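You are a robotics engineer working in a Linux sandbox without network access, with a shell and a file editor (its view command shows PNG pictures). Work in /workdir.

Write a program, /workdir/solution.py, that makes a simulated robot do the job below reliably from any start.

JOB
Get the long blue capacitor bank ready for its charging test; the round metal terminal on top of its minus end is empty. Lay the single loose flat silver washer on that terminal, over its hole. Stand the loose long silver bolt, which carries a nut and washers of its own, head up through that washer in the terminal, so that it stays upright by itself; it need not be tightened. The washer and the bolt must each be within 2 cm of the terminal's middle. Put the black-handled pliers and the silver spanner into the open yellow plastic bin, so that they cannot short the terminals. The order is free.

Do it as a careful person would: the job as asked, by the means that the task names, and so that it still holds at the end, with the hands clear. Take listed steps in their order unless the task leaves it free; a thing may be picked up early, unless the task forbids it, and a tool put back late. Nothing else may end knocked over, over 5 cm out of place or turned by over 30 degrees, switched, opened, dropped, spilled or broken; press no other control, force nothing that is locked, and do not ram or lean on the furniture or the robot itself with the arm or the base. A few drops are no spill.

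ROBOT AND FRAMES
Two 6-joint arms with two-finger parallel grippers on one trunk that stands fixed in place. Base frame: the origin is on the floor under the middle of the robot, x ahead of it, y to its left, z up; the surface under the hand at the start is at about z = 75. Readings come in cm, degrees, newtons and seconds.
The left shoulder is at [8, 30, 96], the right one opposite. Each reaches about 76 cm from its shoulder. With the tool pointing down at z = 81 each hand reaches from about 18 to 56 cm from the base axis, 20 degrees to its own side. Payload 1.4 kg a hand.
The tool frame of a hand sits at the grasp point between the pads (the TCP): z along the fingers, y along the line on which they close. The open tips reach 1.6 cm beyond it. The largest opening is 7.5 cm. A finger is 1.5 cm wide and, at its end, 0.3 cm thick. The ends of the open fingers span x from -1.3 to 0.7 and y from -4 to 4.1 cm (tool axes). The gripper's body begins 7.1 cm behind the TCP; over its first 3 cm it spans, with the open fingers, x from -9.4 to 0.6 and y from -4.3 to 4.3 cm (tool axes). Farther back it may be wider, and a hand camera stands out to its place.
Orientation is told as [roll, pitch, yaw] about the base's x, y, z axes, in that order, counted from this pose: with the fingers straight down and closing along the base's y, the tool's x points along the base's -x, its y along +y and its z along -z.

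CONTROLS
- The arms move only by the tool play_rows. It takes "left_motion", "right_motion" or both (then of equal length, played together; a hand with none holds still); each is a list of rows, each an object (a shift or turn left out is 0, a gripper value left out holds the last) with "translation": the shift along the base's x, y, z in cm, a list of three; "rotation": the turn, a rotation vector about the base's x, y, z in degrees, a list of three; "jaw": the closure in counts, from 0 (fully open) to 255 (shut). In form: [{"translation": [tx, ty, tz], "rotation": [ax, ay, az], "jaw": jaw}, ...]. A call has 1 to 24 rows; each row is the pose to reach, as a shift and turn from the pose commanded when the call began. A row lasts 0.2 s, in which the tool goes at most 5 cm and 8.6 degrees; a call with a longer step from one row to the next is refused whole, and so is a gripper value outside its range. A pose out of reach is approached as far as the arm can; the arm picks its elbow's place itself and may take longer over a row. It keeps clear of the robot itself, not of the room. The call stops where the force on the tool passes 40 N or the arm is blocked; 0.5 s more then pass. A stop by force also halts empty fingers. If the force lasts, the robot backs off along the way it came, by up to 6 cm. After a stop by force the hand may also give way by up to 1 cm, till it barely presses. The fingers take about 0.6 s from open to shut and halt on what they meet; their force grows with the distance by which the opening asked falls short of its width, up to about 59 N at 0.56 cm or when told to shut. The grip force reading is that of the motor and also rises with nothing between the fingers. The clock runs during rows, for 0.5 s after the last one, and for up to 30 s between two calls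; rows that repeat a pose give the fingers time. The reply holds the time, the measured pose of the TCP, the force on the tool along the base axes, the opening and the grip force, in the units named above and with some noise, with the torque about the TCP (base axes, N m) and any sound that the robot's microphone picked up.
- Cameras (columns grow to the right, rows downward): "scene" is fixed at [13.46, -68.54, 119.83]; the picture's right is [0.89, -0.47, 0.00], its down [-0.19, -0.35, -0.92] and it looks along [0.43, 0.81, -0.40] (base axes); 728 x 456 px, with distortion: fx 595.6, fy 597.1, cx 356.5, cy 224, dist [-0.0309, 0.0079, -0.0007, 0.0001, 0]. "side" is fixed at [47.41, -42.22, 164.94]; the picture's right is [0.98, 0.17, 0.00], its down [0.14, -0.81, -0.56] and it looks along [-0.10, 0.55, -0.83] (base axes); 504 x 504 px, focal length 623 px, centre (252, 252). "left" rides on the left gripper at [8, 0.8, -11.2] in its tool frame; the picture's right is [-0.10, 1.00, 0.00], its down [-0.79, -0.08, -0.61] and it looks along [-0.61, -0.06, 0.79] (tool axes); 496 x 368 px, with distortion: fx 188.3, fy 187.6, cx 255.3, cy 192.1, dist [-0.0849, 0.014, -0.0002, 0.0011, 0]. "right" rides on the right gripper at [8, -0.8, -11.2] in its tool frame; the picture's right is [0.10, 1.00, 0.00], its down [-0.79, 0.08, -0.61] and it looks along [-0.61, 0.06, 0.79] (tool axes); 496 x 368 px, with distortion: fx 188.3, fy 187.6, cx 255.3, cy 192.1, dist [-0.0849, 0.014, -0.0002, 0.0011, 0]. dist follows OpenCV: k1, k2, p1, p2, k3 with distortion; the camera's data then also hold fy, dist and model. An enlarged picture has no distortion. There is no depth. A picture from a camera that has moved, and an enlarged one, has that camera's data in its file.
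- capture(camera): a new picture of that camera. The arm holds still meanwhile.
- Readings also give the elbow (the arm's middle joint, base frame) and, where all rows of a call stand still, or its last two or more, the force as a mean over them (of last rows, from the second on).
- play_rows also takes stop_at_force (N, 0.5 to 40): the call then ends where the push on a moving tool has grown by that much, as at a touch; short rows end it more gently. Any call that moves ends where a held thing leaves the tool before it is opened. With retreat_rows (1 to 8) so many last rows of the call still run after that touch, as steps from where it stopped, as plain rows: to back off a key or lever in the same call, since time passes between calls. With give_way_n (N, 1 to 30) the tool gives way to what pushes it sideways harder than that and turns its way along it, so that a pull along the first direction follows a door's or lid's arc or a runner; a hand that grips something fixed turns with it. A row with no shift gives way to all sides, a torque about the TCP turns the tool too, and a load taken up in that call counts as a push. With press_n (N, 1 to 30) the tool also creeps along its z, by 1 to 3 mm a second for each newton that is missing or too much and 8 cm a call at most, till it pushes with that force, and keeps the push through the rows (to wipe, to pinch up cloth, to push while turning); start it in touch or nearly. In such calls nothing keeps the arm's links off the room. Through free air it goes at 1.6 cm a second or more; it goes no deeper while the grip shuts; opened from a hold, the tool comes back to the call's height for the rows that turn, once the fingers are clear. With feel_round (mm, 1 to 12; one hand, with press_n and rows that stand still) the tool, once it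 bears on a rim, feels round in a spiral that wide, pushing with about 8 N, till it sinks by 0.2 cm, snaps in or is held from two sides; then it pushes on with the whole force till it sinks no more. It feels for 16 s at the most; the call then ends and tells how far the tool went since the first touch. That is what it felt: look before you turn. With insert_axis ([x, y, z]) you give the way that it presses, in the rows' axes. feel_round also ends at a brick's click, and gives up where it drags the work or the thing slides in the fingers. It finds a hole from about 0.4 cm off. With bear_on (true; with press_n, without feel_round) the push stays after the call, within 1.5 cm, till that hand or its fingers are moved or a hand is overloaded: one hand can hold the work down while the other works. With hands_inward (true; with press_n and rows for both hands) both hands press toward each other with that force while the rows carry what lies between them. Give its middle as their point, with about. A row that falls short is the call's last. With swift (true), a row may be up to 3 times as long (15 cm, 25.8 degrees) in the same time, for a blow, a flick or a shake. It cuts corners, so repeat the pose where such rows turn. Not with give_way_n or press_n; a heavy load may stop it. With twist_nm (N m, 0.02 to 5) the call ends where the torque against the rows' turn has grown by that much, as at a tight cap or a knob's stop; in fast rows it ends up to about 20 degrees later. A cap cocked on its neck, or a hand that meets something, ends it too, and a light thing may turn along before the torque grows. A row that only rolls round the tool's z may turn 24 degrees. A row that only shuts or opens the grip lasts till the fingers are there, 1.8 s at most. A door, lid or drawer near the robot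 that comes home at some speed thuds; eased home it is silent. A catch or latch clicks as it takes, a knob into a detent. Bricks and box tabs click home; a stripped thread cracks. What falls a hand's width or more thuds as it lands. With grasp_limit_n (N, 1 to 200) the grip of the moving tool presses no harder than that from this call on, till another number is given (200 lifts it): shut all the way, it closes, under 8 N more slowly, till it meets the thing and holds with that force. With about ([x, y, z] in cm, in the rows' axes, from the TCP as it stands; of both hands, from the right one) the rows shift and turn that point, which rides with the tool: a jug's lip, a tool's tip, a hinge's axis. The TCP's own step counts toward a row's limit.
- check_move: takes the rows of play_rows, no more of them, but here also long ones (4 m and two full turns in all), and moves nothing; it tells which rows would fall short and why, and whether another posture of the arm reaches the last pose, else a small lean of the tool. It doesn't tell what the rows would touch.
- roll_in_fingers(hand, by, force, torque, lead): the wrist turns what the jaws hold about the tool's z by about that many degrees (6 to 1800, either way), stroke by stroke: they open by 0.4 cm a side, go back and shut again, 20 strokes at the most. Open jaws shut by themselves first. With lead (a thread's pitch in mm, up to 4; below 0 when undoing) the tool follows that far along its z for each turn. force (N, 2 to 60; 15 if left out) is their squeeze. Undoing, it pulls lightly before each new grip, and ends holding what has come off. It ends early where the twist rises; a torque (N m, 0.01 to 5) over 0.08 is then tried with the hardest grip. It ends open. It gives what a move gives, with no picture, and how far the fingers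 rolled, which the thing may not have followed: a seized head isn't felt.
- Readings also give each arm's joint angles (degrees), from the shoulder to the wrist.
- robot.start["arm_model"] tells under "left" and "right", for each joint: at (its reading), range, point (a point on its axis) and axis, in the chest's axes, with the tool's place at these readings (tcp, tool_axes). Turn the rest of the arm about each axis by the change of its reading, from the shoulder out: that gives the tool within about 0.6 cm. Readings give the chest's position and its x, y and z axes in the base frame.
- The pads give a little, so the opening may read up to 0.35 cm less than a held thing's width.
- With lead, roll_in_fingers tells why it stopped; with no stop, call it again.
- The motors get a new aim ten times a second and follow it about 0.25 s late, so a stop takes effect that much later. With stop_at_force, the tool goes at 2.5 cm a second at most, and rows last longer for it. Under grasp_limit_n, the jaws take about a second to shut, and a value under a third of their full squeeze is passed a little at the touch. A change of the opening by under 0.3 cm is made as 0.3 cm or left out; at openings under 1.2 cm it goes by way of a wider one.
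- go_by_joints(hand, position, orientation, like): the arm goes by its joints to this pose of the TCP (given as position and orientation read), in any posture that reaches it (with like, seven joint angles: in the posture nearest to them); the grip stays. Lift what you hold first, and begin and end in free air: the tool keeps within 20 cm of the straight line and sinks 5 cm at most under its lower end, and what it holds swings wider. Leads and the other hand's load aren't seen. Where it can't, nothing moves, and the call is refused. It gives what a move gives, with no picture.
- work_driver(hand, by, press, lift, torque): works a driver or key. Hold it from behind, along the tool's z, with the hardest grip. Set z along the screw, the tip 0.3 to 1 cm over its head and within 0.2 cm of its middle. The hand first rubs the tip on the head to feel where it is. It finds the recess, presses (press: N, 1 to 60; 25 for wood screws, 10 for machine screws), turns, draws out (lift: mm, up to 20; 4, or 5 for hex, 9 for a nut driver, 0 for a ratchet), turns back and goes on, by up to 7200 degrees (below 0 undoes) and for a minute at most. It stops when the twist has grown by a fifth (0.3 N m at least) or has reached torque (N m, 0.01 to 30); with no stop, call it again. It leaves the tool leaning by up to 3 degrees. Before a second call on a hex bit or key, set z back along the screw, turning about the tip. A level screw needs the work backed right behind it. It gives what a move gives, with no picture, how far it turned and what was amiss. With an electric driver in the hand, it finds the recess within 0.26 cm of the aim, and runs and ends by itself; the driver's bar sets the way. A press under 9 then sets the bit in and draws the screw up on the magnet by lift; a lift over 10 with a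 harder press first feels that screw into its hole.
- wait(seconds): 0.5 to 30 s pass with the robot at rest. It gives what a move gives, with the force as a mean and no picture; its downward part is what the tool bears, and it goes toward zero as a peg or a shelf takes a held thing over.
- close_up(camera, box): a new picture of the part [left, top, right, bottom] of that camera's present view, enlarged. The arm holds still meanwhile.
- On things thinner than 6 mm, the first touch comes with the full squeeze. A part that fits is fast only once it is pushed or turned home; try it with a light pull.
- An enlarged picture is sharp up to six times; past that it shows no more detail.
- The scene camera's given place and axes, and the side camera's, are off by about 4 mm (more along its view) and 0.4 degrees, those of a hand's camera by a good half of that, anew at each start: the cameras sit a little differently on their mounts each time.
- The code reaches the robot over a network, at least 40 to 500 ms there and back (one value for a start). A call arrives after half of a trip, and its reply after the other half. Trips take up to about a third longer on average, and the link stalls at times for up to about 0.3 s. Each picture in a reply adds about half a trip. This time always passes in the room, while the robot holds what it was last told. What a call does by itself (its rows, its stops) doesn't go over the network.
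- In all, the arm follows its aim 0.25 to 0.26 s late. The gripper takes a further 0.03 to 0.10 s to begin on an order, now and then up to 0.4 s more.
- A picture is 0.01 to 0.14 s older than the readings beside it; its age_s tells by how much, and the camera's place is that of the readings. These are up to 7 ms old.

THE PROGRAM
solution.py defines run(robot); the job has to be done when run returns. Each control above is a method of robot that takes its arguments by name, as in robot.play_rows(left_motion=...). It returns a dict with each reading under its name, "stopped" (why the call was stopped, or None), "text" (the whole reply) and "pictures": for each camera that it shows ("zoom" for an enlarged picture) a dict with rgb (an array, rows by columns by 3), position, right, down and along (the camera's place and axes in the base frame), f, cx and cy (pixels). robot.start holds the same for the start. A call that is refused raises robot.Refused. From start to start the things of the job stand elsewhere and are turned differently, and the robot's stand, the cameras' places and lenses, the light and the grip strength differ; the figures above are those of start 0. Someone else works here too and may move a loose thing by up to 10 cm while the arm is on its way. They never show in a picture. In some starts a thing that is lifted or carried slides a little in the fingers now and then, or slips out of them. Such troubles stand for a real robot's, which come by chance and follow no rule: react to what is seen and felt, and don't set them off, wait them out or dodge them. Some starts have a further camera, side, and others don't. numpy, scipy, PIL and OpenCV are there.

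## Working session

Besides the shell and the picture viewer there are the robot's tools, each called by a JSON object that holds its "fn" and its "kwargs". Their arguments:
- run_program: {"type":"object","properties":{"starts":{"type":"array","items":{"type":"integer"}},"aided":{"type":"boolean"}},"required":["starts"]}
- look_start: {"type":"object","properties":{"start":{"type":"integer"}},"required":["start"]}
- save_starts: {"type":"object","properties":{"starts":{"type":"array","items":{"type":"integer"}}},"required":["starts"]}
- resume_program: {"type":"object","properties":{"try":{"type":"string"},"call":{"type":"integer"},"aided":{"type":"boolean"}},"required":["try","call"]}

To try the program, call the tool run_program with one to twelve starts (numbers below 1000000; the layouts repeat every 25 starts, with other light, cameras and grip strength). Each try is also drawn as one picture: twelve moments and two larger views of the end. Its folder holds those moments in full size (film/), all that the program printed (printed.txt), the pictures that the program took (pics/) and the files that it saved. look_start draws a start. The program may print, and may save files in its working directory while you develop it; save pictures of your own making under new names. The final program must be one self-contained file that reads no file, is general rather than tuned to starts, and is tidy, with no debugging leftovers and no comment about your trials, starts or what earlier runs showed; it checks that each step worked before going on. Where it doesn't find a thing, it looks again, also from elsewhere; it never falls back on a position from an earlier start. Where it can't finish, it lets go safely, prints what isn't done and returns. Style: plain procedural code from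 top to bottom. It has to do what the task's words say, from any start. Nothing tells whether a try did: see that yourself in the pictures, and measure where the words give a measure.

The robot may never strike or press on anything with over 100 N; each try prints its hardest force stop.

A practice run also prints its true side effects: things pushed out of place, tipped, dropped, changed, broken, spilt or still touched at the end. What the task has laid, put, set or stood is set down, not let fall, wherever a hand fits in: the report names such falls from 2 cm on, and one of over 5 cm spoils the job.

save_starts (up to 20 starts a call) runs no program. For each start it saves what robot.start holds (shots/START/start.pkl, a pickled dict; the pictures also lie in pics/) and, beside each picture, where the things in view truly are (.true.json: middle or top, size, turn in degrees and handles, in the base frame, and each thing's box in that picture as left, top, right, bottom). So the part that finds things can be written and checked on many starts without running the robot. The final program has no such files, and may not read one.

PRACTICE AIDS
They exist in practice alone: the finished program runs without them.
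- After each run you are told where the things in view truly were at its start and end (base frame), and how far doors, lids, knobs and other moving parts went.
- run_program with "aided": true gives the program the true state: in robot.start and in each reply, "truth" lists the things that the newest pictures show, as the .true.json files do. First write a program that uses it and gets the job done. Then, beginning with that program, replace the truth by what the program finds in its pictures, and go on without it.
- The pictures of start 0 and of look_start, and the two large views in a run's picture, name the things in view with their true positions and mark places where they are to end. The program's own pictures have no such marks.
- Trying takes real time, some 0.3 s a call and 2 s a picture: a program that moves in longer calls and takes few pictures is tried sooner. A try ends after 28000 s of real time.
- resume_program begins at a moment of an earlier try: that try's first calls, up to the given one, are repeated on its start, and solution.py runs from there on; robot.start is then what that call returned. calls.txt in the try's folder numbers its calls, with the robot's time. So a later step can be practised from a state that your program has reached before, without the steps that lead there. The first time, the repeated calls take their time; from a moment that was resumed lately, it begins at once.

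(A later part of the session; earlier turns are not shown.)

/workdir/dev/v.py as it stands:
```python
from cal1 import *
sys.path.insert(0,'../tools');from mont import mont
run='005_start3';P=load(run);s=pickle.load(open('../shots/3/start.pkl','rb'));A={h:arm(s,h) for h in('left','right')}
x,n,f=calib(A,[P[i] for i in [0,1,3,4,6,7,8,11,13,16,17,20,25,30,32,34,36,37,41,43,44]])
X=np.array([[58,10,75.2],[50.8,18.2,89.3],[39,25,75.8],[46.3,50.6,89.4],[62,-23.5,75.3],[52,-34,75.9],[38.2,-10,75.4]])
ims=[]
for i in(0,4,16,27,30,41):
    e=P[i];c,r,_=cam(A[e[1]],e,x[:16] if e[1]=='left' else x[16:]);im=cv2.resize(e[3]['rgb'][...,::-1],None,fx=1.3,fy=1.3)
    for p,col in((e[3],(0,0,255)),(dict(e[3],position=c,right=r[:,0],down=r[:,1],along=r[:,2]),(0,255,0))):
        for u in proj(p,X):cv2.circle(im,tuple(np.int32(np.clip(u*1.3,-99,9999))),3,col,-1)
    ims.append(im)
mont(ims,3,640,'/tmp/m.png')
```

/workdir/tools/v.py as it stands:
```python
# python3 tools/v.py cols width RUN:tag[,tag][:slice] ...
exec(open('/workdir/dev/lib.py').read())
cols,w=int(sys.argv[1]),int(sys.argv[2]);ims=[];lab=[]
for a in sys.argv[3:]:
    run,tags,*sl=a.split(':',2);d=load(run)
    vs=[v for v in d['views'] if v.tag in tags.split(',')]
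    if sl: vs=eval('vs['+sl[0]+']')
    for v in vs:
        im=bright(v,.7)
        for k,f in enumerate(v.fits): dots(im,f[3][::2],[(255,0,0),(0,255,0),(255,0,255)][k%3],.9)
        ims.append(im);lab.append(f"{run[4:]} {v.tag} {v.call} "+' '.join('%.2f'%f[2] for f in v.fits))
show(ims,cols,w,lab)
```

```bash
cd /workdir; for d in runs/031_*; do echo == $d; grep -E "MISS|HOLDS|seat|Setback|checkpoint" $d/log.txt | cut -c1-150 | head -24; done
```

```text
== runs/031_start1
checkpoint mapped call 86
checkpoint spanner call 129
checkpoint pliers call 173
  221 seat 0.54 [41.02 13.48 89.64 -0.03 -0.01] [40.9, 13.3, 89.4]
  225 seat 0.50 [40.99 13.46 89.77 -0.06  0.02] [40.9, 13.3, 89.4]
checkpoint washer call 227
Setback with the bolt: the left arm stopped: stopped in row 5 (left hand): the held thing left the tool; the commanded pose is now the measured one.
  296 seat 0.57 [41.12 13.57 89.68 -0.03  0.02] [40.9, 13.3, 89.4]
HOLDS True [ 0.09 -0.08  0.06] [ 0.12 -0.17  0.17]
== runs/031_start3
checkpoint mapped call 86
checkpoint spanner call 130
checkpoint pliers call 182
  185 washer MISS 0.03 [ 66.72 -25.17  75.51   0.     0.     0.     0.  ] d [ 0.39 -0.51  0.26  0.  ] w 7.5 tip [47.99 -8.   99.83] [58.0, 10.0, 75.1]
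  188 washer MISS 0.01 [39.86 -2.69 75.33  0.    0.    0.    0.  ] d [ 0.7  -0.19  0.08  0.  ] w 7.5 tip [34.35  2.52 98.83] [58.0, 10.0, 75.1] -90.0 
Setback with the washer: the washer is not in the fingers.
  279 seat 0.56 [50.98 18.31 89.29  0.17 -0.01] [50.8, 18.3, 89.4]
  285 seat 0.54 [51.2  18.29 89.2   0.15 -0.08] [50.9, 18.3, 89.4]
  294 seat 0.56 [51.37 18.27 89.25 -0.07  0.01] [51.1, 18.2, 89.4]
  298 seat 0.55 [51.31 18.3  89.32 -0.05  0.02] [51.1, 18.2, 89.4]
checkpoint washer call 300
  335 seat 0.57 [51.53 18.16 89.66 -0.27  0.1 ] [51.1, 18.2, 89.4]
HOLDS True [ 0.23  0.12 -0.27] [0.29 0.35 0.09]
== runs/031_start4
checkpoint mapped call 88
Setback with the spanner: the right arm stopped: stopped in row 4 (right hand): the held thing left the tool; the commanded pose is now the measured o
Setback with the spanner: the right arm stopped: stopped in row 7 (right hand): the held thing left the tool; the commanded pose is now the measured o
  152 spanner MISS 0.14 [ 31.03 -19.91  75.19   0.     0.    81.28   1.  ] d [-0.45 -0.35 -0.21 10.7 ] w 7.49 tip [ 29.69 -20.34  99.34] [22.3, -16.5,
  155 spanner MISS 0.08 [ 31.43 -20.04  75.29   0.     0.    77.75   1.  ] d [-2.57 -0.04 -0.11  1.75] w 7.49 tip [ 32.02 -20.62  99.31] [22.3, -16.5,
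  158 spanner MISS 0.10 [ 31.44 -21.3   75.31   0.     0.   255.12   0.  ] d [-2.23  0.7  -0.09 -0.88] w 7.49 tip [ 32.23 -22.38  99.17] [22.3, -16.5,
  167 spanner MISS 0.20 [35.44  1.16 75.46  0.    0.   74.67  1.  ] d [ 0.11 -0.01  0.06 -1.33] w 7.49 tip [32.5  -2.01 99.45] [22.3, -16.5, 0.4] -91.
  170 spanner MISS 0.26 [ 44.73 -50.5   75.4    0.     0.   174.36   0.  ] d [ 1.56 -0.67  0.   -1.64] w 7.49 tip [ 39.37 -48.05  99.63] [22.3, -16.5,
  179 spanner MISS 0.25 [ 44.61 -50.54  75.58   0.     0.   174.5    0.  ] d [ 1.11 -0.71  0.18 -1.5 ] w 7.49 tip [ 39.73 -47.79  99.53] [22.3, -16.5,
  182 spanner MISS 0.23 [ 48.04 -43.1   74.96   0.     0.     8.85   0.  ] d [ 0.37 -0.76 -0.44  0.85] w 7.49 tip [ 43.31 -41.16  99.61] [22.3, -16.5,
  191 spanner MISS 0.22 [30.36  4.62 75.11  0.    0.   89.83  1.  ] d [-0.14  0.46 -0.29  1.83] w 7.49 tip [28.16  0.97 99.52] [22.3, -16.5, 0.4] -91.
  199 spanner MISS 0.07 [ 40.49 -20.33  75.4    0.     0.    88.6    1.  ] d [-1.3   0.14 -0.01 -0.7 ] w 3.23 tip [ 42.07 -20.12  80.92] [22.3, -16.5,
Setback with the spanner: the spanner is no longer where it was.
  289 spanner MISS 0.32 [ 41.82 -20.43  75.37   0.     0.    89.73   0.  ] d [ 0.03  0.04 -0.04  0.42] w 7.49 tip [ 35.87 -21.78  99.21] [22.3, -16.5,
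  292 spanner MISS 0.21 [19.39 60.24 75.27  0.    0.   99.63  1.  ] d [ 1.06  0.4  -0.13  3.63] w 7.49 tip [27.27 27.34 99.74] [22.3, -16.5, 0.4] -91.
  301 spanner MISS 0.17 [ 48.95   7.71  75.67   0.     0.   224.02   0.  ] d [ 0.62  0.71  0.27 -3.98] w 7.49 tip [41.21  0.83 99.75] [22.3, -16.5, 0.
  304 spanner MISS 0.25 [ 64.63   8.39  75.17   0.     0.   171.16   0.  ] d [ 0.63  0.39 -0.23 -0.84] w 7.49 tip [50.41 -0.63 99.82] [22.3, -16.5, 0.
  314 spanner MISS 0.22 [ 47.96 -43.41  74.97   0.     0.     8.77   0.  ] d [ 0.29 -0.74 -0.43  0.77] w 7.49 tip [ 43.29 -41.36  99.35] [22.3, -16.5,
  317 spanner MISS 0.22 [ 31.62   5.57  75.34   0.     0.   270.28   0.  ] d [-0.05  0.4  -0.06  2.28] w 7.49 tip [28.9   1.4  99.26] [22.3, -16.5, 0.
  326 spanner MISS 0.26 [ 52.1  -14.48  75.04   0.     0.   180.49   0.  ] d [-0.4  -0.98 -0.36  0.49] w 7.49 tip [ 46.05 -13.93  99.22] [22.3, -16.5,
  330 spanner MISS 0.25 [ 64.67   8.8   75.04   0.     0.   171.33   0.  ] d [ 0.51  0.63 -0.36 -0.67] w 7.49 tip [50.58 -0.64 99.66] [22.3, -16.5, 0.
  344 spanner MISS 0.24 [ 41.87 -20.93  75.18   0.     0.    88.73   0.  ] d [ 0.11 -0.47 -0.35 -0.9 ] w 3.23 tip [ 41.84 -19.61  81.  ] [22.3, -16.5,
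Setback with the spanner: the spanner is no longer where it was.
  437 spanner MISS 0.31 [ 42.82 -19.52  75.57   0.     0.    90.     0.  ] d [1.06 0.94 0.04 0.37] w 7.49 tip [ 37.02 -21.61  99.17] [22.3, -16.5, 0.4
== runs/031_start5
checkpoint mapped call 85
  95 spanner MISS 0.06 [ 29.61 -13.59  75.95   0.     0.   273.07   1.  ] d [-0.15  0.33  0.38 -2.09] w 3.25 tip [ 29.75 -13.86  77.46] [31.3, -7.4, 7
Setback with the spanner: the spanner is no longer where it was.
  189 spanner MISS 0.11 [ 30.95 -13.53  75.89   0.     0.   266.22   1.  ] d [ 1.19  0.39  0.31 -8.93] w 7.5 tip [ 27.43 -15.55  99.37] [31.3, -7.4, 7
checkpoint spanner call 231
checkpoint pliers call 276
  323 seat 0.56 [41.06 18.22 89.52 -0.07  0.02] [40.9, 18.3, 89.4]
  328 seat 0.52 [41.01 18.25 89.66 -0.07  0.03] [40.9, 18.3, 89.4]
checkpoint washer call 330
  366 seat 0.49 [41.13 18.15 89.55 -0.09  0.06] [40.9, 18.3, 89.4]
HOLDS True [0.09 0.04 0.1 ] [ 0.13 -0.11 -0.04]
== runs/031_start7
checkpoint mapped call 86
  97 spanner MISS 0.04 [ 37.33 -20.15  75.48   0.     0.   273.54   1.  ] d [-0.38  0.08 -0.05  1.65] w 3.21 tip [ 37.73 -20.33  77.5 ] [33.9, -26.3, 
Setback with the spanner: the spanner is no longer where it was.
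  189 spanner MISS 0.10 [ 35.13 -20.22  75.48   0.     0.   266.79   0.  ] d [-2.58  0.01 -0.05 -5.09] w 7.5 tip [ 36.05 -20.79  99.44] [33.9, -26.3, 
checkpoint spanner call 234
checkpoint pliers call 280
  283 washer MISS 0.07 [ 32.44 -18.76  75.46   0.     0.     0.     0.  ] d [-1.22  0.07  0.21  0.  ] w 7.5 tip [ 28.87 -10.06  99.63] [53.0, 0.0, 75.
Setback with the washer: the left arm stopped: stopped in row 6 (left hand): the held thing left the tool; the commanded pose is now the measured one.
  339 washer MISS 0.02 [ 46.04   8.88  75.46   0.     0.   -16.01   0.  ] d [-0.03  0.39  0.21  0.  ] w 7.49 tip [41.21 11.07 99.64] [43.9, 9.2, 89.2]
  343 washer MISS 0.32 [46.69  7.86 87.62  0.    0.    0.    0.  ] d [ 0.71 -0.68 -1.89  0.  ] w 7.49 tip [43.28 10.03 99.6 ] [43.9, 9.2, 89.2] 174.0 
  346 washer MISS 0.06 [ 32.46 -18.62  75.12   0.     0.     0.     0.  ] d [-1.2   0.22 -0.13  0.  ] w 7.49 tip [ 28.8  -10.08  99.65] [43.9, 9.2, 89
  349 washer MISS 0.06 [53.86 -0.11 75.31  0.    0.    0.    0.  ] d [ 1.19 -0.11  0.06  0.  ] w 7.49 tip [44.55  5.18 99.39] [43.9, 9.2, 89.2] 174.0 
  358 washer MISS 0.10 [51.98  7.08 75.34  0.    0.    0.    0.  ] d [-1.35 -1.42  0.09  0.  ] w 7.49 tip [47.92 14.49 99.65] [43.9, 9.2, 89.2] 174.0 
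  361 washer MISS 0.19 [69.04 22.78 75.54  0.    0.    0.    0.  ] d [-0.29 -0.72  0.29  0.  ] w 7.49 tip [55.96 24.7  99.39] [43.9, 9.2, 89.2] 174.0 
  370 washer MISS 0.04 [46.34 -4.07 75.54  0.    0.    0.    0.  ] d [-0.16 -0.57  0.29  0.  ] w 7.49 tip [40.08  1.72 99.37] [43.9, 9.2, 89.2] 174.0 
  373 washer MISS 0.15 [65.6  13.75 75.16  0.    0.    0.    0.  ] d [ 0.27  1.25 -0.09  0.  ] w 7.49 tip [52.91 16.11 99.84] [43.9, 9.2, 89.2] 174.0 
  382 washer MISS 0.07 [53.86 11.34 75.19  0.    0.    0.    0.  ] d [ 0.53 -0.66 -0.06  0.  ] w 7.49 tip [47.92 16.67 99.56] [43.9, 9.2, 89.2] 174.0 
  385 washer MISS 0.10 [46.82  4.89 75.13  0.    0.    0.    0.  ] d [-0.85  0.72 -0.12  0.  ] w 7.49 tip [41.23  5.62 98.84] [43.9, 9.2, 89.2] 174.0 
  395 washer MISS 0.08 [39.68 33.97 75.47  0.    0.    0.    0.  ] d [-0.16  0.64  0.22  0.  ] w 7.49 tip [33.31 32.42 99.39] [43.9, 9.2, 89.2] 174.0 
  398 washer MISS 0.19 [68.71 22.46 75.81  0.    0.    0.    0.  ] d [ 0.05 -1.37  0.56  0.  ] w 7.49 tip [55.33 25.42 99.66] [43.9, 9.2, 89.2] 174.0 
  407 washer MISS 0.16 [59.35 11.85 75.71  0.    0.    0.    0.  ] d [0.35 0.35 0.46 0.  ] w 7.49 tip [49.62 14.88 99.54] [43.9, 9.2, 89.2] 174.0 13
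  410 washer MISS 0.10 [29.79  5.63 75.44  0.    0.    0.    0.  ] d [ 0.79 -1.21  0.19  0.  ] w 7.49 tip [27.2   8.69 99.13] [43.9, 9.2, 89.2] 174.0 
  419 washer MISS 0.07 [45.14 26.98 74.94  0.    0.    0.    0.  ] d [-1.36 -0.69 -0.31  0.  ] w 7.49 tip [42.49 28.15 99.1 ] [43.9, 9.2, 89.2] 174.0 
  422 washer MISS 0.18 [46.8  41.81 75.92  0.    0.    0.    0.  ] d [ 0.47 -0.35  0.67  0.  ] w 7.49 tip [41.84 40.79 99.45] [43.9, 9.2, 89.2] 174.0 
== runs/031_start8
checkpoint mapped call 86
  127 spanner MISS 0.26 [ 54.38 -10.64  75.12   0.     0.     0.96   0.  ] d [ 0.12  0.5  -0.6   1.07] w 2.81 tip [ 47.1  -14.03  98.92] [54.2, -11.0,
  130 spanner MISS 0.02 [ 35.87 -14.21  75.33   0.     0.    91.84   0.  ] d [ 0.2  -0.87 -0.07 -0.16] w 2.81 tip [ 33.03 -14.87  99.13] [54.2, -11.0,
  140 spanner MISS 0.17 [ 51.77 -21.68  75.79   0.     0.     1.2    0.  ] d [ 0.6  -2.02  0.39  1.2 ] w 2.81 tip [ 45.04 -18.19  98.87] [54.2, -11.0,
  143 spanner MISS 0.23 [ 30.36  -1.04  75.57   0.     0.   267.96   0.  ] d [-0.31 -0.04  0.17 -0.04] w 2.81 tip [28.33 -4.03 99.02] [54.2, -11.0, 75
  152 spanner MISS 0.17 [ 51.59 -21.48  75.68   0.     0.     1.62   1.  ] d [ 0.42 -1.81  0.28  1.62] w 2.81 tip [ 44.96 -18.35  98.87] [54.2, -11.0,
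  156 spanner MISS 0.26 [ 54.52 -10.5   74.74   0.     0.     0.93   0.  ] d [ 0.18  0.33 -0.66  0.93] w 2.81 tip [ 46.75 -14.11  99.47] [54.2, -11.0,
  166 spanner MISS 0.25 [ 64.6   13.85  75.19   0.     0.   171.92   1.  ] d [ 0.6   0.19 -0.21 -0.08] w 2.81 tip [49.36  2.64 99.77] [54.2, -11.0, 75
  170 spanner MISS 0.26 [ 54.44 -10.77  75.03   0.     0.     0.82   0.  ] d [-0.06 -0.11 -0.37  0.82] w 2.81 tip [ 47.34 -13.45  98.95] [54.2, -11.0,
  180 spanner MISS 0.14 [ 23.3   30.36  75.45   0.     0.   270.25   1.  ] d [ 0.97  0.36  0.05 -5.75] w 2.81 tip [19.52 16.75 99.53] [54.2, -11.0, 75
  183 spanner MISS 0.06 [ 21.99  16.58  75.27   0.     0.   272.31   1.  ] d [-0.51  1.08 -0.13 -3.69] w 2.81 tip [20.25  9.53 98.83] [54.2, -11.0, 75
  192 spanner MISS 0.26 [ 45.51 -45.87  75.15   0.     0.   174.44   0.  ] d [-0.32 -0.04 -0.25 -1.56] w 2.81 tip [ 41.29 -43.97  99.08] [54.2, -11.0,
  195 spanner MISS 0.25 [ 45.1  -45.82  75.23   0.     0.   174.27   0.  ] d [ 1.26 -0.16 -0.17 -1.73] w 2.81 tip [ 39.84 -43.91  99.04] [54.2, -11.0,
  205 spanner MISS 0.25 [ 64.26  13.21  75.63   0.     0.   171.75   0.  ] d [ 0.1  -0.46  0.23 -0.25] w 2.81 tip [49.05  2.67 99.67] [54.2, -11.0, 75
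  208 spanner MISS 0.05 [ 49.73 -23.33  75.4    0.     0.   144.15   1.  ] d [ 1.23  1.17 -0.   -3.85] w 2.81 tip [ 44.   -25.18  99.17] [54.2, -11.0,
  217 spanner MISS 0.04 [ 27.04  41.33  75.04   0.     0.   101.69   0.  ] d [ 0.71 -0.67 -0.36 -2.31] w 2.81 tip [23.99 21.77 99.98] [54.2, -11.0, 75
  220 spanner MISS 0.04 [ 27.    42.48  75.37   0.     0.   100.18   0.  ] d [ 1.   -0.86 -0.03 -3.82] w 2.81 tip [24.17 22.25 99.95] [54.2, -11.0, 75
  229 spanner MISS 0.23 [ 27.56 -35.71  75.46   0.     0.   272.3    0.  ] d [-0.94  0.29  0.06  4.3 ] w 2.81 tip [ 26.31 -35.38  99.4 ] [54.2, -11.0,
  232 spanner MISS 0.24 [ 44.16 -45.71  75.34   0.     0.   174.39   1.  ] d [ 0.49 -0.38 -0.06 -1.61] w 2.81 tip [ 39.06 -43.52  99.42] [54.2, -11.0,
  243 spanner MISS 0.28 [17.91 46.08 74.97  0.    0.   89.77  0.  ] d [ 0.08  0.91 -0.43  1.77] w 2.81 tip [17.51 18.91 99.04] [54.2, -11.0, 75.8] 1.0
  246 spanner MISS 0.26 [17.88 46.75 75.69  0.    0.   89.49  0.  ] d [ 0.05 -0.92  0.29  1.49] w 2.81 tip [17.43 19.05 99.12] [54.2, -11.0, 75.8] 1.0
Setback with the spanner: the right camera does not find the spanner.
  336 spanner MISS 0.23 [ 54.4  -10.99  75.36   0.     0.     0.52   0.  ] d [ 0.14  0.16 -0.36  0.63] w 7.51 tip [41.42 -4.79 99.48] [54.2, -11.0, 75
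  340 spanner MISS 0.05 [15.13 56.56 75.67  0.    0.   89.27  0.  ] d [-2.03  1.23  0.27  1.27] w 7.51 tip [16.01 52.77 99.2 ] [54.2, -11.0, 75.8] 1.0
```

```bash
cd /workdir; echo == 4; sed -n '/checkpoint mapped/,$p' runs/031_start4/log.txt | grep -v settle | cut -c1-185 | head -22; echo == 7; sed -n '/checkpoint pliers/,$p' runs/031_start7/log.txt | grep -v settle | cut -c1-185 | sed -n 3,15p; echo == 1; sed -n '/checkpoint washer/,$p' runs/031_start1/log.txt | grep -v settle | cut -c1-185 | head -10; echo == 3;  sed -n '/checkpoint pliers/,$p' runs/031_start3/log.txt | grep -v settle | cut -c1-185 | sed -n 4,19p
```

```text
== 4
checkpoint mapped call 88
  91 spanner ok   0.46 [ 34.18 -19.74  75.59   0.     0.    73.23   0.  ] d [ 0.18  0.26  0.19 -2.77] w 7.49 tip [ 32.12 -20.79  99.41] [34.3, -20.0, 75.4] 75.0 1
  plan [ -0.3 -15.    6.2  -2.    2.7   0.4   2.1   0.  179.5   0.3  -8.5] 0.5
  96 spanner ok   0.46 [ 33.94 -19.79  75.42   0.     0.    74.69   0.  ] d [-0.24 -0.05 -0.16  1.46] w 3.15 tip [ 34.44 -20.    81.03] [34.3, -20.0, 75.4] 75.0 1
  99 spanner ok   0.38 [ 34.02 -19.84  75.35   0.     0.    74.58   0.  ] d [ 0.08 -0.05 -0.08 -0.12] w 3.15 tip [ 33.79 -20.17  77.18] [34.3, -20.0, 75.4] 75.0 1
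  102 spanner ok   0.34 [ 34.01 -19.84  75.35   0.     0.    74.71   0.  ] d [-0.   -0.    0.    0.13] w 3.15 tip [ 33.88 -20.19  75.4 ] [34.3, -20.0, 75.4] 75.0 1
  110 spanner ok   0.36 [ 33.09 -19.75  75.44  -0.02   0.03  77.67   0.  ] d [-0.92  0.1   0.09  1.05] w 1.25 tip [ 33.16 -20.06  75.01] [33.3, -19.8, 75.4] 78.0 1
  114 spanner ok   0.32 [ 33.11 -19.74  78.38   0.05   0.02  76.92   0.  ] d [ 0.09 -0.05  0.07 -0.8 ] w 1.25 tip [ 33.07 -20.02  77.88] [33.2, -19.8, 78.1] 78.0 1
  plan [   0.5    1.9    0.  -184.     0.1   -7.2] 0.2
   call 115 play_rows stopped: stopped in row 4 (right hand): the held thing left the tool; the commanded pose is now the measured one
Setback with the spanner: the right arm stopped: stopped in row 4 (right hand): the held thing left the tool; the commanded pose is now the measured one.
  123 spanner ok   0.45 [ 32.44 -19.69  75.63   0.     0.    68.58   1.  ] d [-0.57  0.15  0.23 -8.33] w 7.49 tip [ 31.28 -20.49  99.51] [32.6, -19.9, 75.2] 70.0 0
  plan [  -0.1   50.8    7.8   -0.8    0.7    0.6    1.8    0.  -182.1    0.    -7. ] 0.3
  128 spanner ok   0.50 [ 32.26 -19.7   75.23   0.     0.    69.23   0.  ] d [-0.19 -0.01 -0.4   0.65] w 3.19 tip [ 32.58 -19.79  81.12] [32.6, -19.9, 75.2] 70.0 0
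  131 spanner ok   0.49 [ 32.28 -19.77  75.41   0.     0.    69.19   0.  ] d [ 0.03 -0.07  0.18 -0.04] w 3.19 tip [ 32.28 -19.8   77.07] [32.6, -19.9, 75.2] 70.0 0
  135 spanner ok   0.42 [ 32.35 -19.79  75.4    0.     0.    69.06   0.  ] d [ 0.07 -0.03 -0.01 -0.13] w 3.19 tip [ 32.33 -19.8   75.51] [32.6, -19.9, 75.2] 70.0 0
  143 spanner ok   0.43 [ 31.58 -19.63  75.29  -0.     0.    70.58   0.  ] d [-0.77  0.16 -0.11  1.03] w 1.25 tip [ 31.72 -19.64  75.01] [31.8, -19.6, 75.2] 71.0 1
   call 144 play_rows stopped: stopped in row 7 (right hand): the held thing left the tool; the commanded pose is now the measured one
Setback with the spanner: the right arm stopped: stopped in row 7 (right hand): the held thing left the tool; the commanded pose is now the measured one.
  152 spanner MISS 0.14 [ 31.03 -19.91  75.19   0.     0.    81.28   1.  ] d [-0.45 -0.35 -0.21 10.7 ] w 7.49 tip [ 29.69 -20.34  99.34] [22.3, -16.5, 0.4] -91.0 1
  155 spanner MISS 0.08 [ 31.43 -20.04  75.29   0.     0.    77.75   1.  ] d [-2.57 -0.04 -0.11  1.75] w 7.49 tip [ 32.02 -20.62  99.31] [22.3, -16.5, 0.4] -91.0 1
  158 spanner MISS 0.10 [ 31.44 -21.3   75.31   0.     0.   255.12   0.  ] d [-2.23  0.7  -0.09 -0.88] w 7.49 tip [ 32.23 -22.38  99.17] [22.3, -16.5, 0.4] -91.0 1
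== 7
  286 washer ok   0.51 [53.13 -0.01 74.67  0.    0.    0.    0.  ] d [ 0.46 -0.01 -0.58  0.  ] w 7.5 tip [44.69  5.13 99.53] [53.0, 0.0, 75.1] -90.0 0
  plan [  0.  -11.1  19.9   0.    0.    0.    0.    0.  -17.8   0.    0. ] 1.4
  290 washer ok   0.45 [53.1   0.15 75.15  0.    0.    0.    0.  ] d [-0.03  0.17  0.48  0.  ] w 3.29 tip [53.13 -0.02 80.37] [53.0, 0.0, 75.1] -90.0 0
  296 washer ok   0.60 [53.1   0.16 75.12  0.    0.    0.    0.  ] d [-0.    0.01 -0.03  0.  ] w 3.29 tip [52.79  0.16 76.91] [53.0, 0.0, 75.1] -90.0 0
  302 washer ok   0.62 [53.09  0.17 75.08  0.    0.    0.    0.  ] d [-0.01  0.   -0.04  0.  ] w 3.29 tip [52.79  0.19 75.29] [53.0, 0.0, 75.1] -90.0 0
  315 washer ok   0.58 [53.02 -0.06 75.05  0.01 -0.   -0.    0.  ] d [-0.07 -0.23 -0.03  0.  ] w 2.24 tip [53.44 -0.2  74.78] [53.0, -0.3, 75.1] -92.0 0
  319 washer ok   0.48 [52.91  0.09 77.96  0.01 -0.01 -0.06  0.  ] d [ 0.01 -0.   -0.01  0.  ] w 2.24 tip [53.31 -0.05 77.71] [52.8, -0.2, 78.0] -92.0 0
  plan [  0.    0.    0.  -16.2   0.    0. ] 1.2
  323 washer ok   0.60 [ 46.98   7.78  91.56   0.01  -0.01 -16.01   0.  ] d [ 0.01 -0.04 -0.01  0.  ] w 2.24 tip [47.32  7.58 91.3 ] [46.8, 7.6, 91.5] -108.0 0
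  325 terminal ok   0.67 [45.98  8.54 89.26  0.    0.    0.    0.  ] d [ 0.2   0.13 -0.07  0.  ] w 2.24 tip [47.32  7.59 91.3 ] [43.5, 24.9, 82.1] -82.0 0
  plan [  0.    0.    0.  -16.2   0.    0. ] 1.4
   call 331 play_rows stopped: stopped in row 6 (left hand): the held thing left the tool; the commanded pose is now the measured one
Setback with the washer: the left arm stopped: stopped in row 6 (left hand): the held thing left the tool; the commanded pose is now the measured one.
== 1
checkpoint washer call 227
  230 bolt ok   0.58 [28.93 19.99 74.93  0.01  0.    0.    0.  ] d [-0.07 -0.18 -0.07  0.  ] w 7.51 tip [27.31 20.78 99.31] [29.0, 20.0, 78.4] -90.0 0
  plan [  0.  -77.7  10.    0.    0.    0.    0.    0.   57.8   0.    0. ] 1.1
  234 bolt ok   0.58 [28.86 19.85 75.01  0.02  0.01  0.    0.  ] d [-0.06 -0.14  0.08  0.  ] w 3.16 tip [29.05 20.36 85.24] [29.0, 20.0, 78.4] -90.0 0
  239 bolt ok   0.64 [28.94 19.86 75.01  0.02 -0.    0.    0.  ] d [0.08 0.02 0.   0.  ] w 3.16 tip [28.87 20.33 81.92] [29.0, 20.0, 78.4] -90.0 0
  242 bolt ok   0.60 [28.94 19.79 74.98  0.01 -0.    0.    0.  ] d [ 0.   -0.08 -0.03  0.  ] w 3.16 tip [28.95 20.24 80.1 ] [29.0, 20.0, 78.4] -90.0 0
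  250 bolt ok   0.60 [29.01 19.86 75.02 -0.01 -0.01 -0.    0.  ] d [0.07 0.07 0.04 0.  ] w 1.6 tip [28.92 20.22 80.1 ] [29.0, 20.0, 78.4] -90.0 2
  254 bolt ok   0.60 [28.86 20.   77.99 -0.01 -0.    0.04  0.  ] d [0.03 0.   0.09 0.  ] w 1.6 tip [28.77 20.35 82.98] [28.8, 20.1, 81.3] -90.0 1
  plan [ 0.   0.   0.  59.9  0.   0. ] 1.0
   call 255 play_rows stopped: stopped in row 5 (left hand): the held thing left the tool; the commanded pose is now the measured one
== 3
  197 washer ok   0.52 [57.97  9.64 74.76  0.    0.    0.    0.  ] d [ 0.31 -0.36 -0.49  0.  ] w 7.5 tip [47.66 14.22 99.59] [58.0, 10.0, 75.1] -90.0 0
  plan [ 0.  -8.7 24.7  0.   0.   0.   0.   0.  -7.   0.   0. ] 1.1
  202 washer ok   0.45 [58.33  9.73 74.97  0.    0.    0.    0.  ] d [0.36 0.09 0.21 0.  ] w 3.29 tip [57.31  9.68 80.12] [58.0, 10.0, 75.1] -90.0 0
  208 washer ok   0.57 [58.46  9.94 74.89  0.    0.    0.    0.  ] d [ 0.13  0.2  -0.07  0.  ] w 3.29 tip [58.    9.74 76.85] [58.0, 10.0, 75.1] -90.0 0
  216 washer ok   0.65 [58.42  9.93 74.89  0.    0.    0.    0.  ] d [-0.04 -0.01 -0.01  0.  ] w 3.29 tip [58.2   9.93 75.03] [58.0, 10.0, 75.1] -90.0 0
Setback with the washer: the washer is not in the fingers.
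  235 washer ok   0.53 [57.97  9.55 74.8   0.    0.    0.    0.  ] d [-0.44 -0.38 -0.09  0.  ] w 7.5 tip [47.96 14.17 99.39] [57.9, 9.8, 75.1] -99.0 0
  plan [  0.  -10.1  24.7   0.    0.    0.    0.    0.   -6.9   0.    0. ] 1.1
  240 washer ok   0.48 [58.32  9.59 74.99  0.    0.    0.    0.  ] d [0.35 0.04 0.2  0.  ] w 3.25 tip [57.87  9.61 80.41] [57.9, 9.8, 75.1] -99.0 0
  245 washer ok   0.61 [58.3   9.73 74.92  0.    0.    0.    0.  ] d [-0.02  0.13 -0.07  0.  ] w 3.25 tip [57.87  9.73 76.57] [57.9, 9.8, 75.1] -99.0 0
  250 washer ok   0.66 [58.3   9.77 74.87  0.    0.    0.    0.  ] d [-0.    0.05 -0.05  0.  ] w 3.25 tip [58.07  9.73 75.1 ] [57.9, 9.8, 75.1] -99.0 0
  257 washer ok   0.65 [58.52  9.44 74.9   0.02  0.01 -0.    0.  ] d [ 0.23 -0.33  0.03  0.  ] w 2.33 tip [58.59  9.43 74.66] [58.4, 9.4, 75.1] -100.0 0
  262 washer ok   0.50 [58.15  9.42 77.23  0.01  0.01 -0.16  0.  ] d [-0.02 -0.01  0.    0.  ] w 2.33 tip [58.23  9.42 76.99] [57.9, 9.6, 77.4] -100.0 0
  plan [ 0.   0.   0.  -5.8  0.   0. ] 0.9
  267 washer ok   0.74 [51.94 17.89 91.38  0.01 -0.01 -5.66  0.  ] d [ 0.17 -0.02 -0.08  0.  ] w 2.33 tip [51.86 17.92 91.24] [51.6, 17.8, 91.5] -105.0 1
  269 terminal ok   0.67 [50.98 18.43 89.2   0.    0.    0.    0.  ] d [ 0.17  0.07 -0.27  0.  ] w 2.33 tip [51.87 17.91 91.26] [48.5, 34.9, 82.1] -82.0 0
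```

```bash
cd /workdir && python3 tools/v.py 3 520 031_start4:spanner:3:6 031_start4:spanner:9:12 031_start7:washer:5:10:2 031_start8:spanner:7:8 031_start3:washer:4:6
```

```text
(no output)
```

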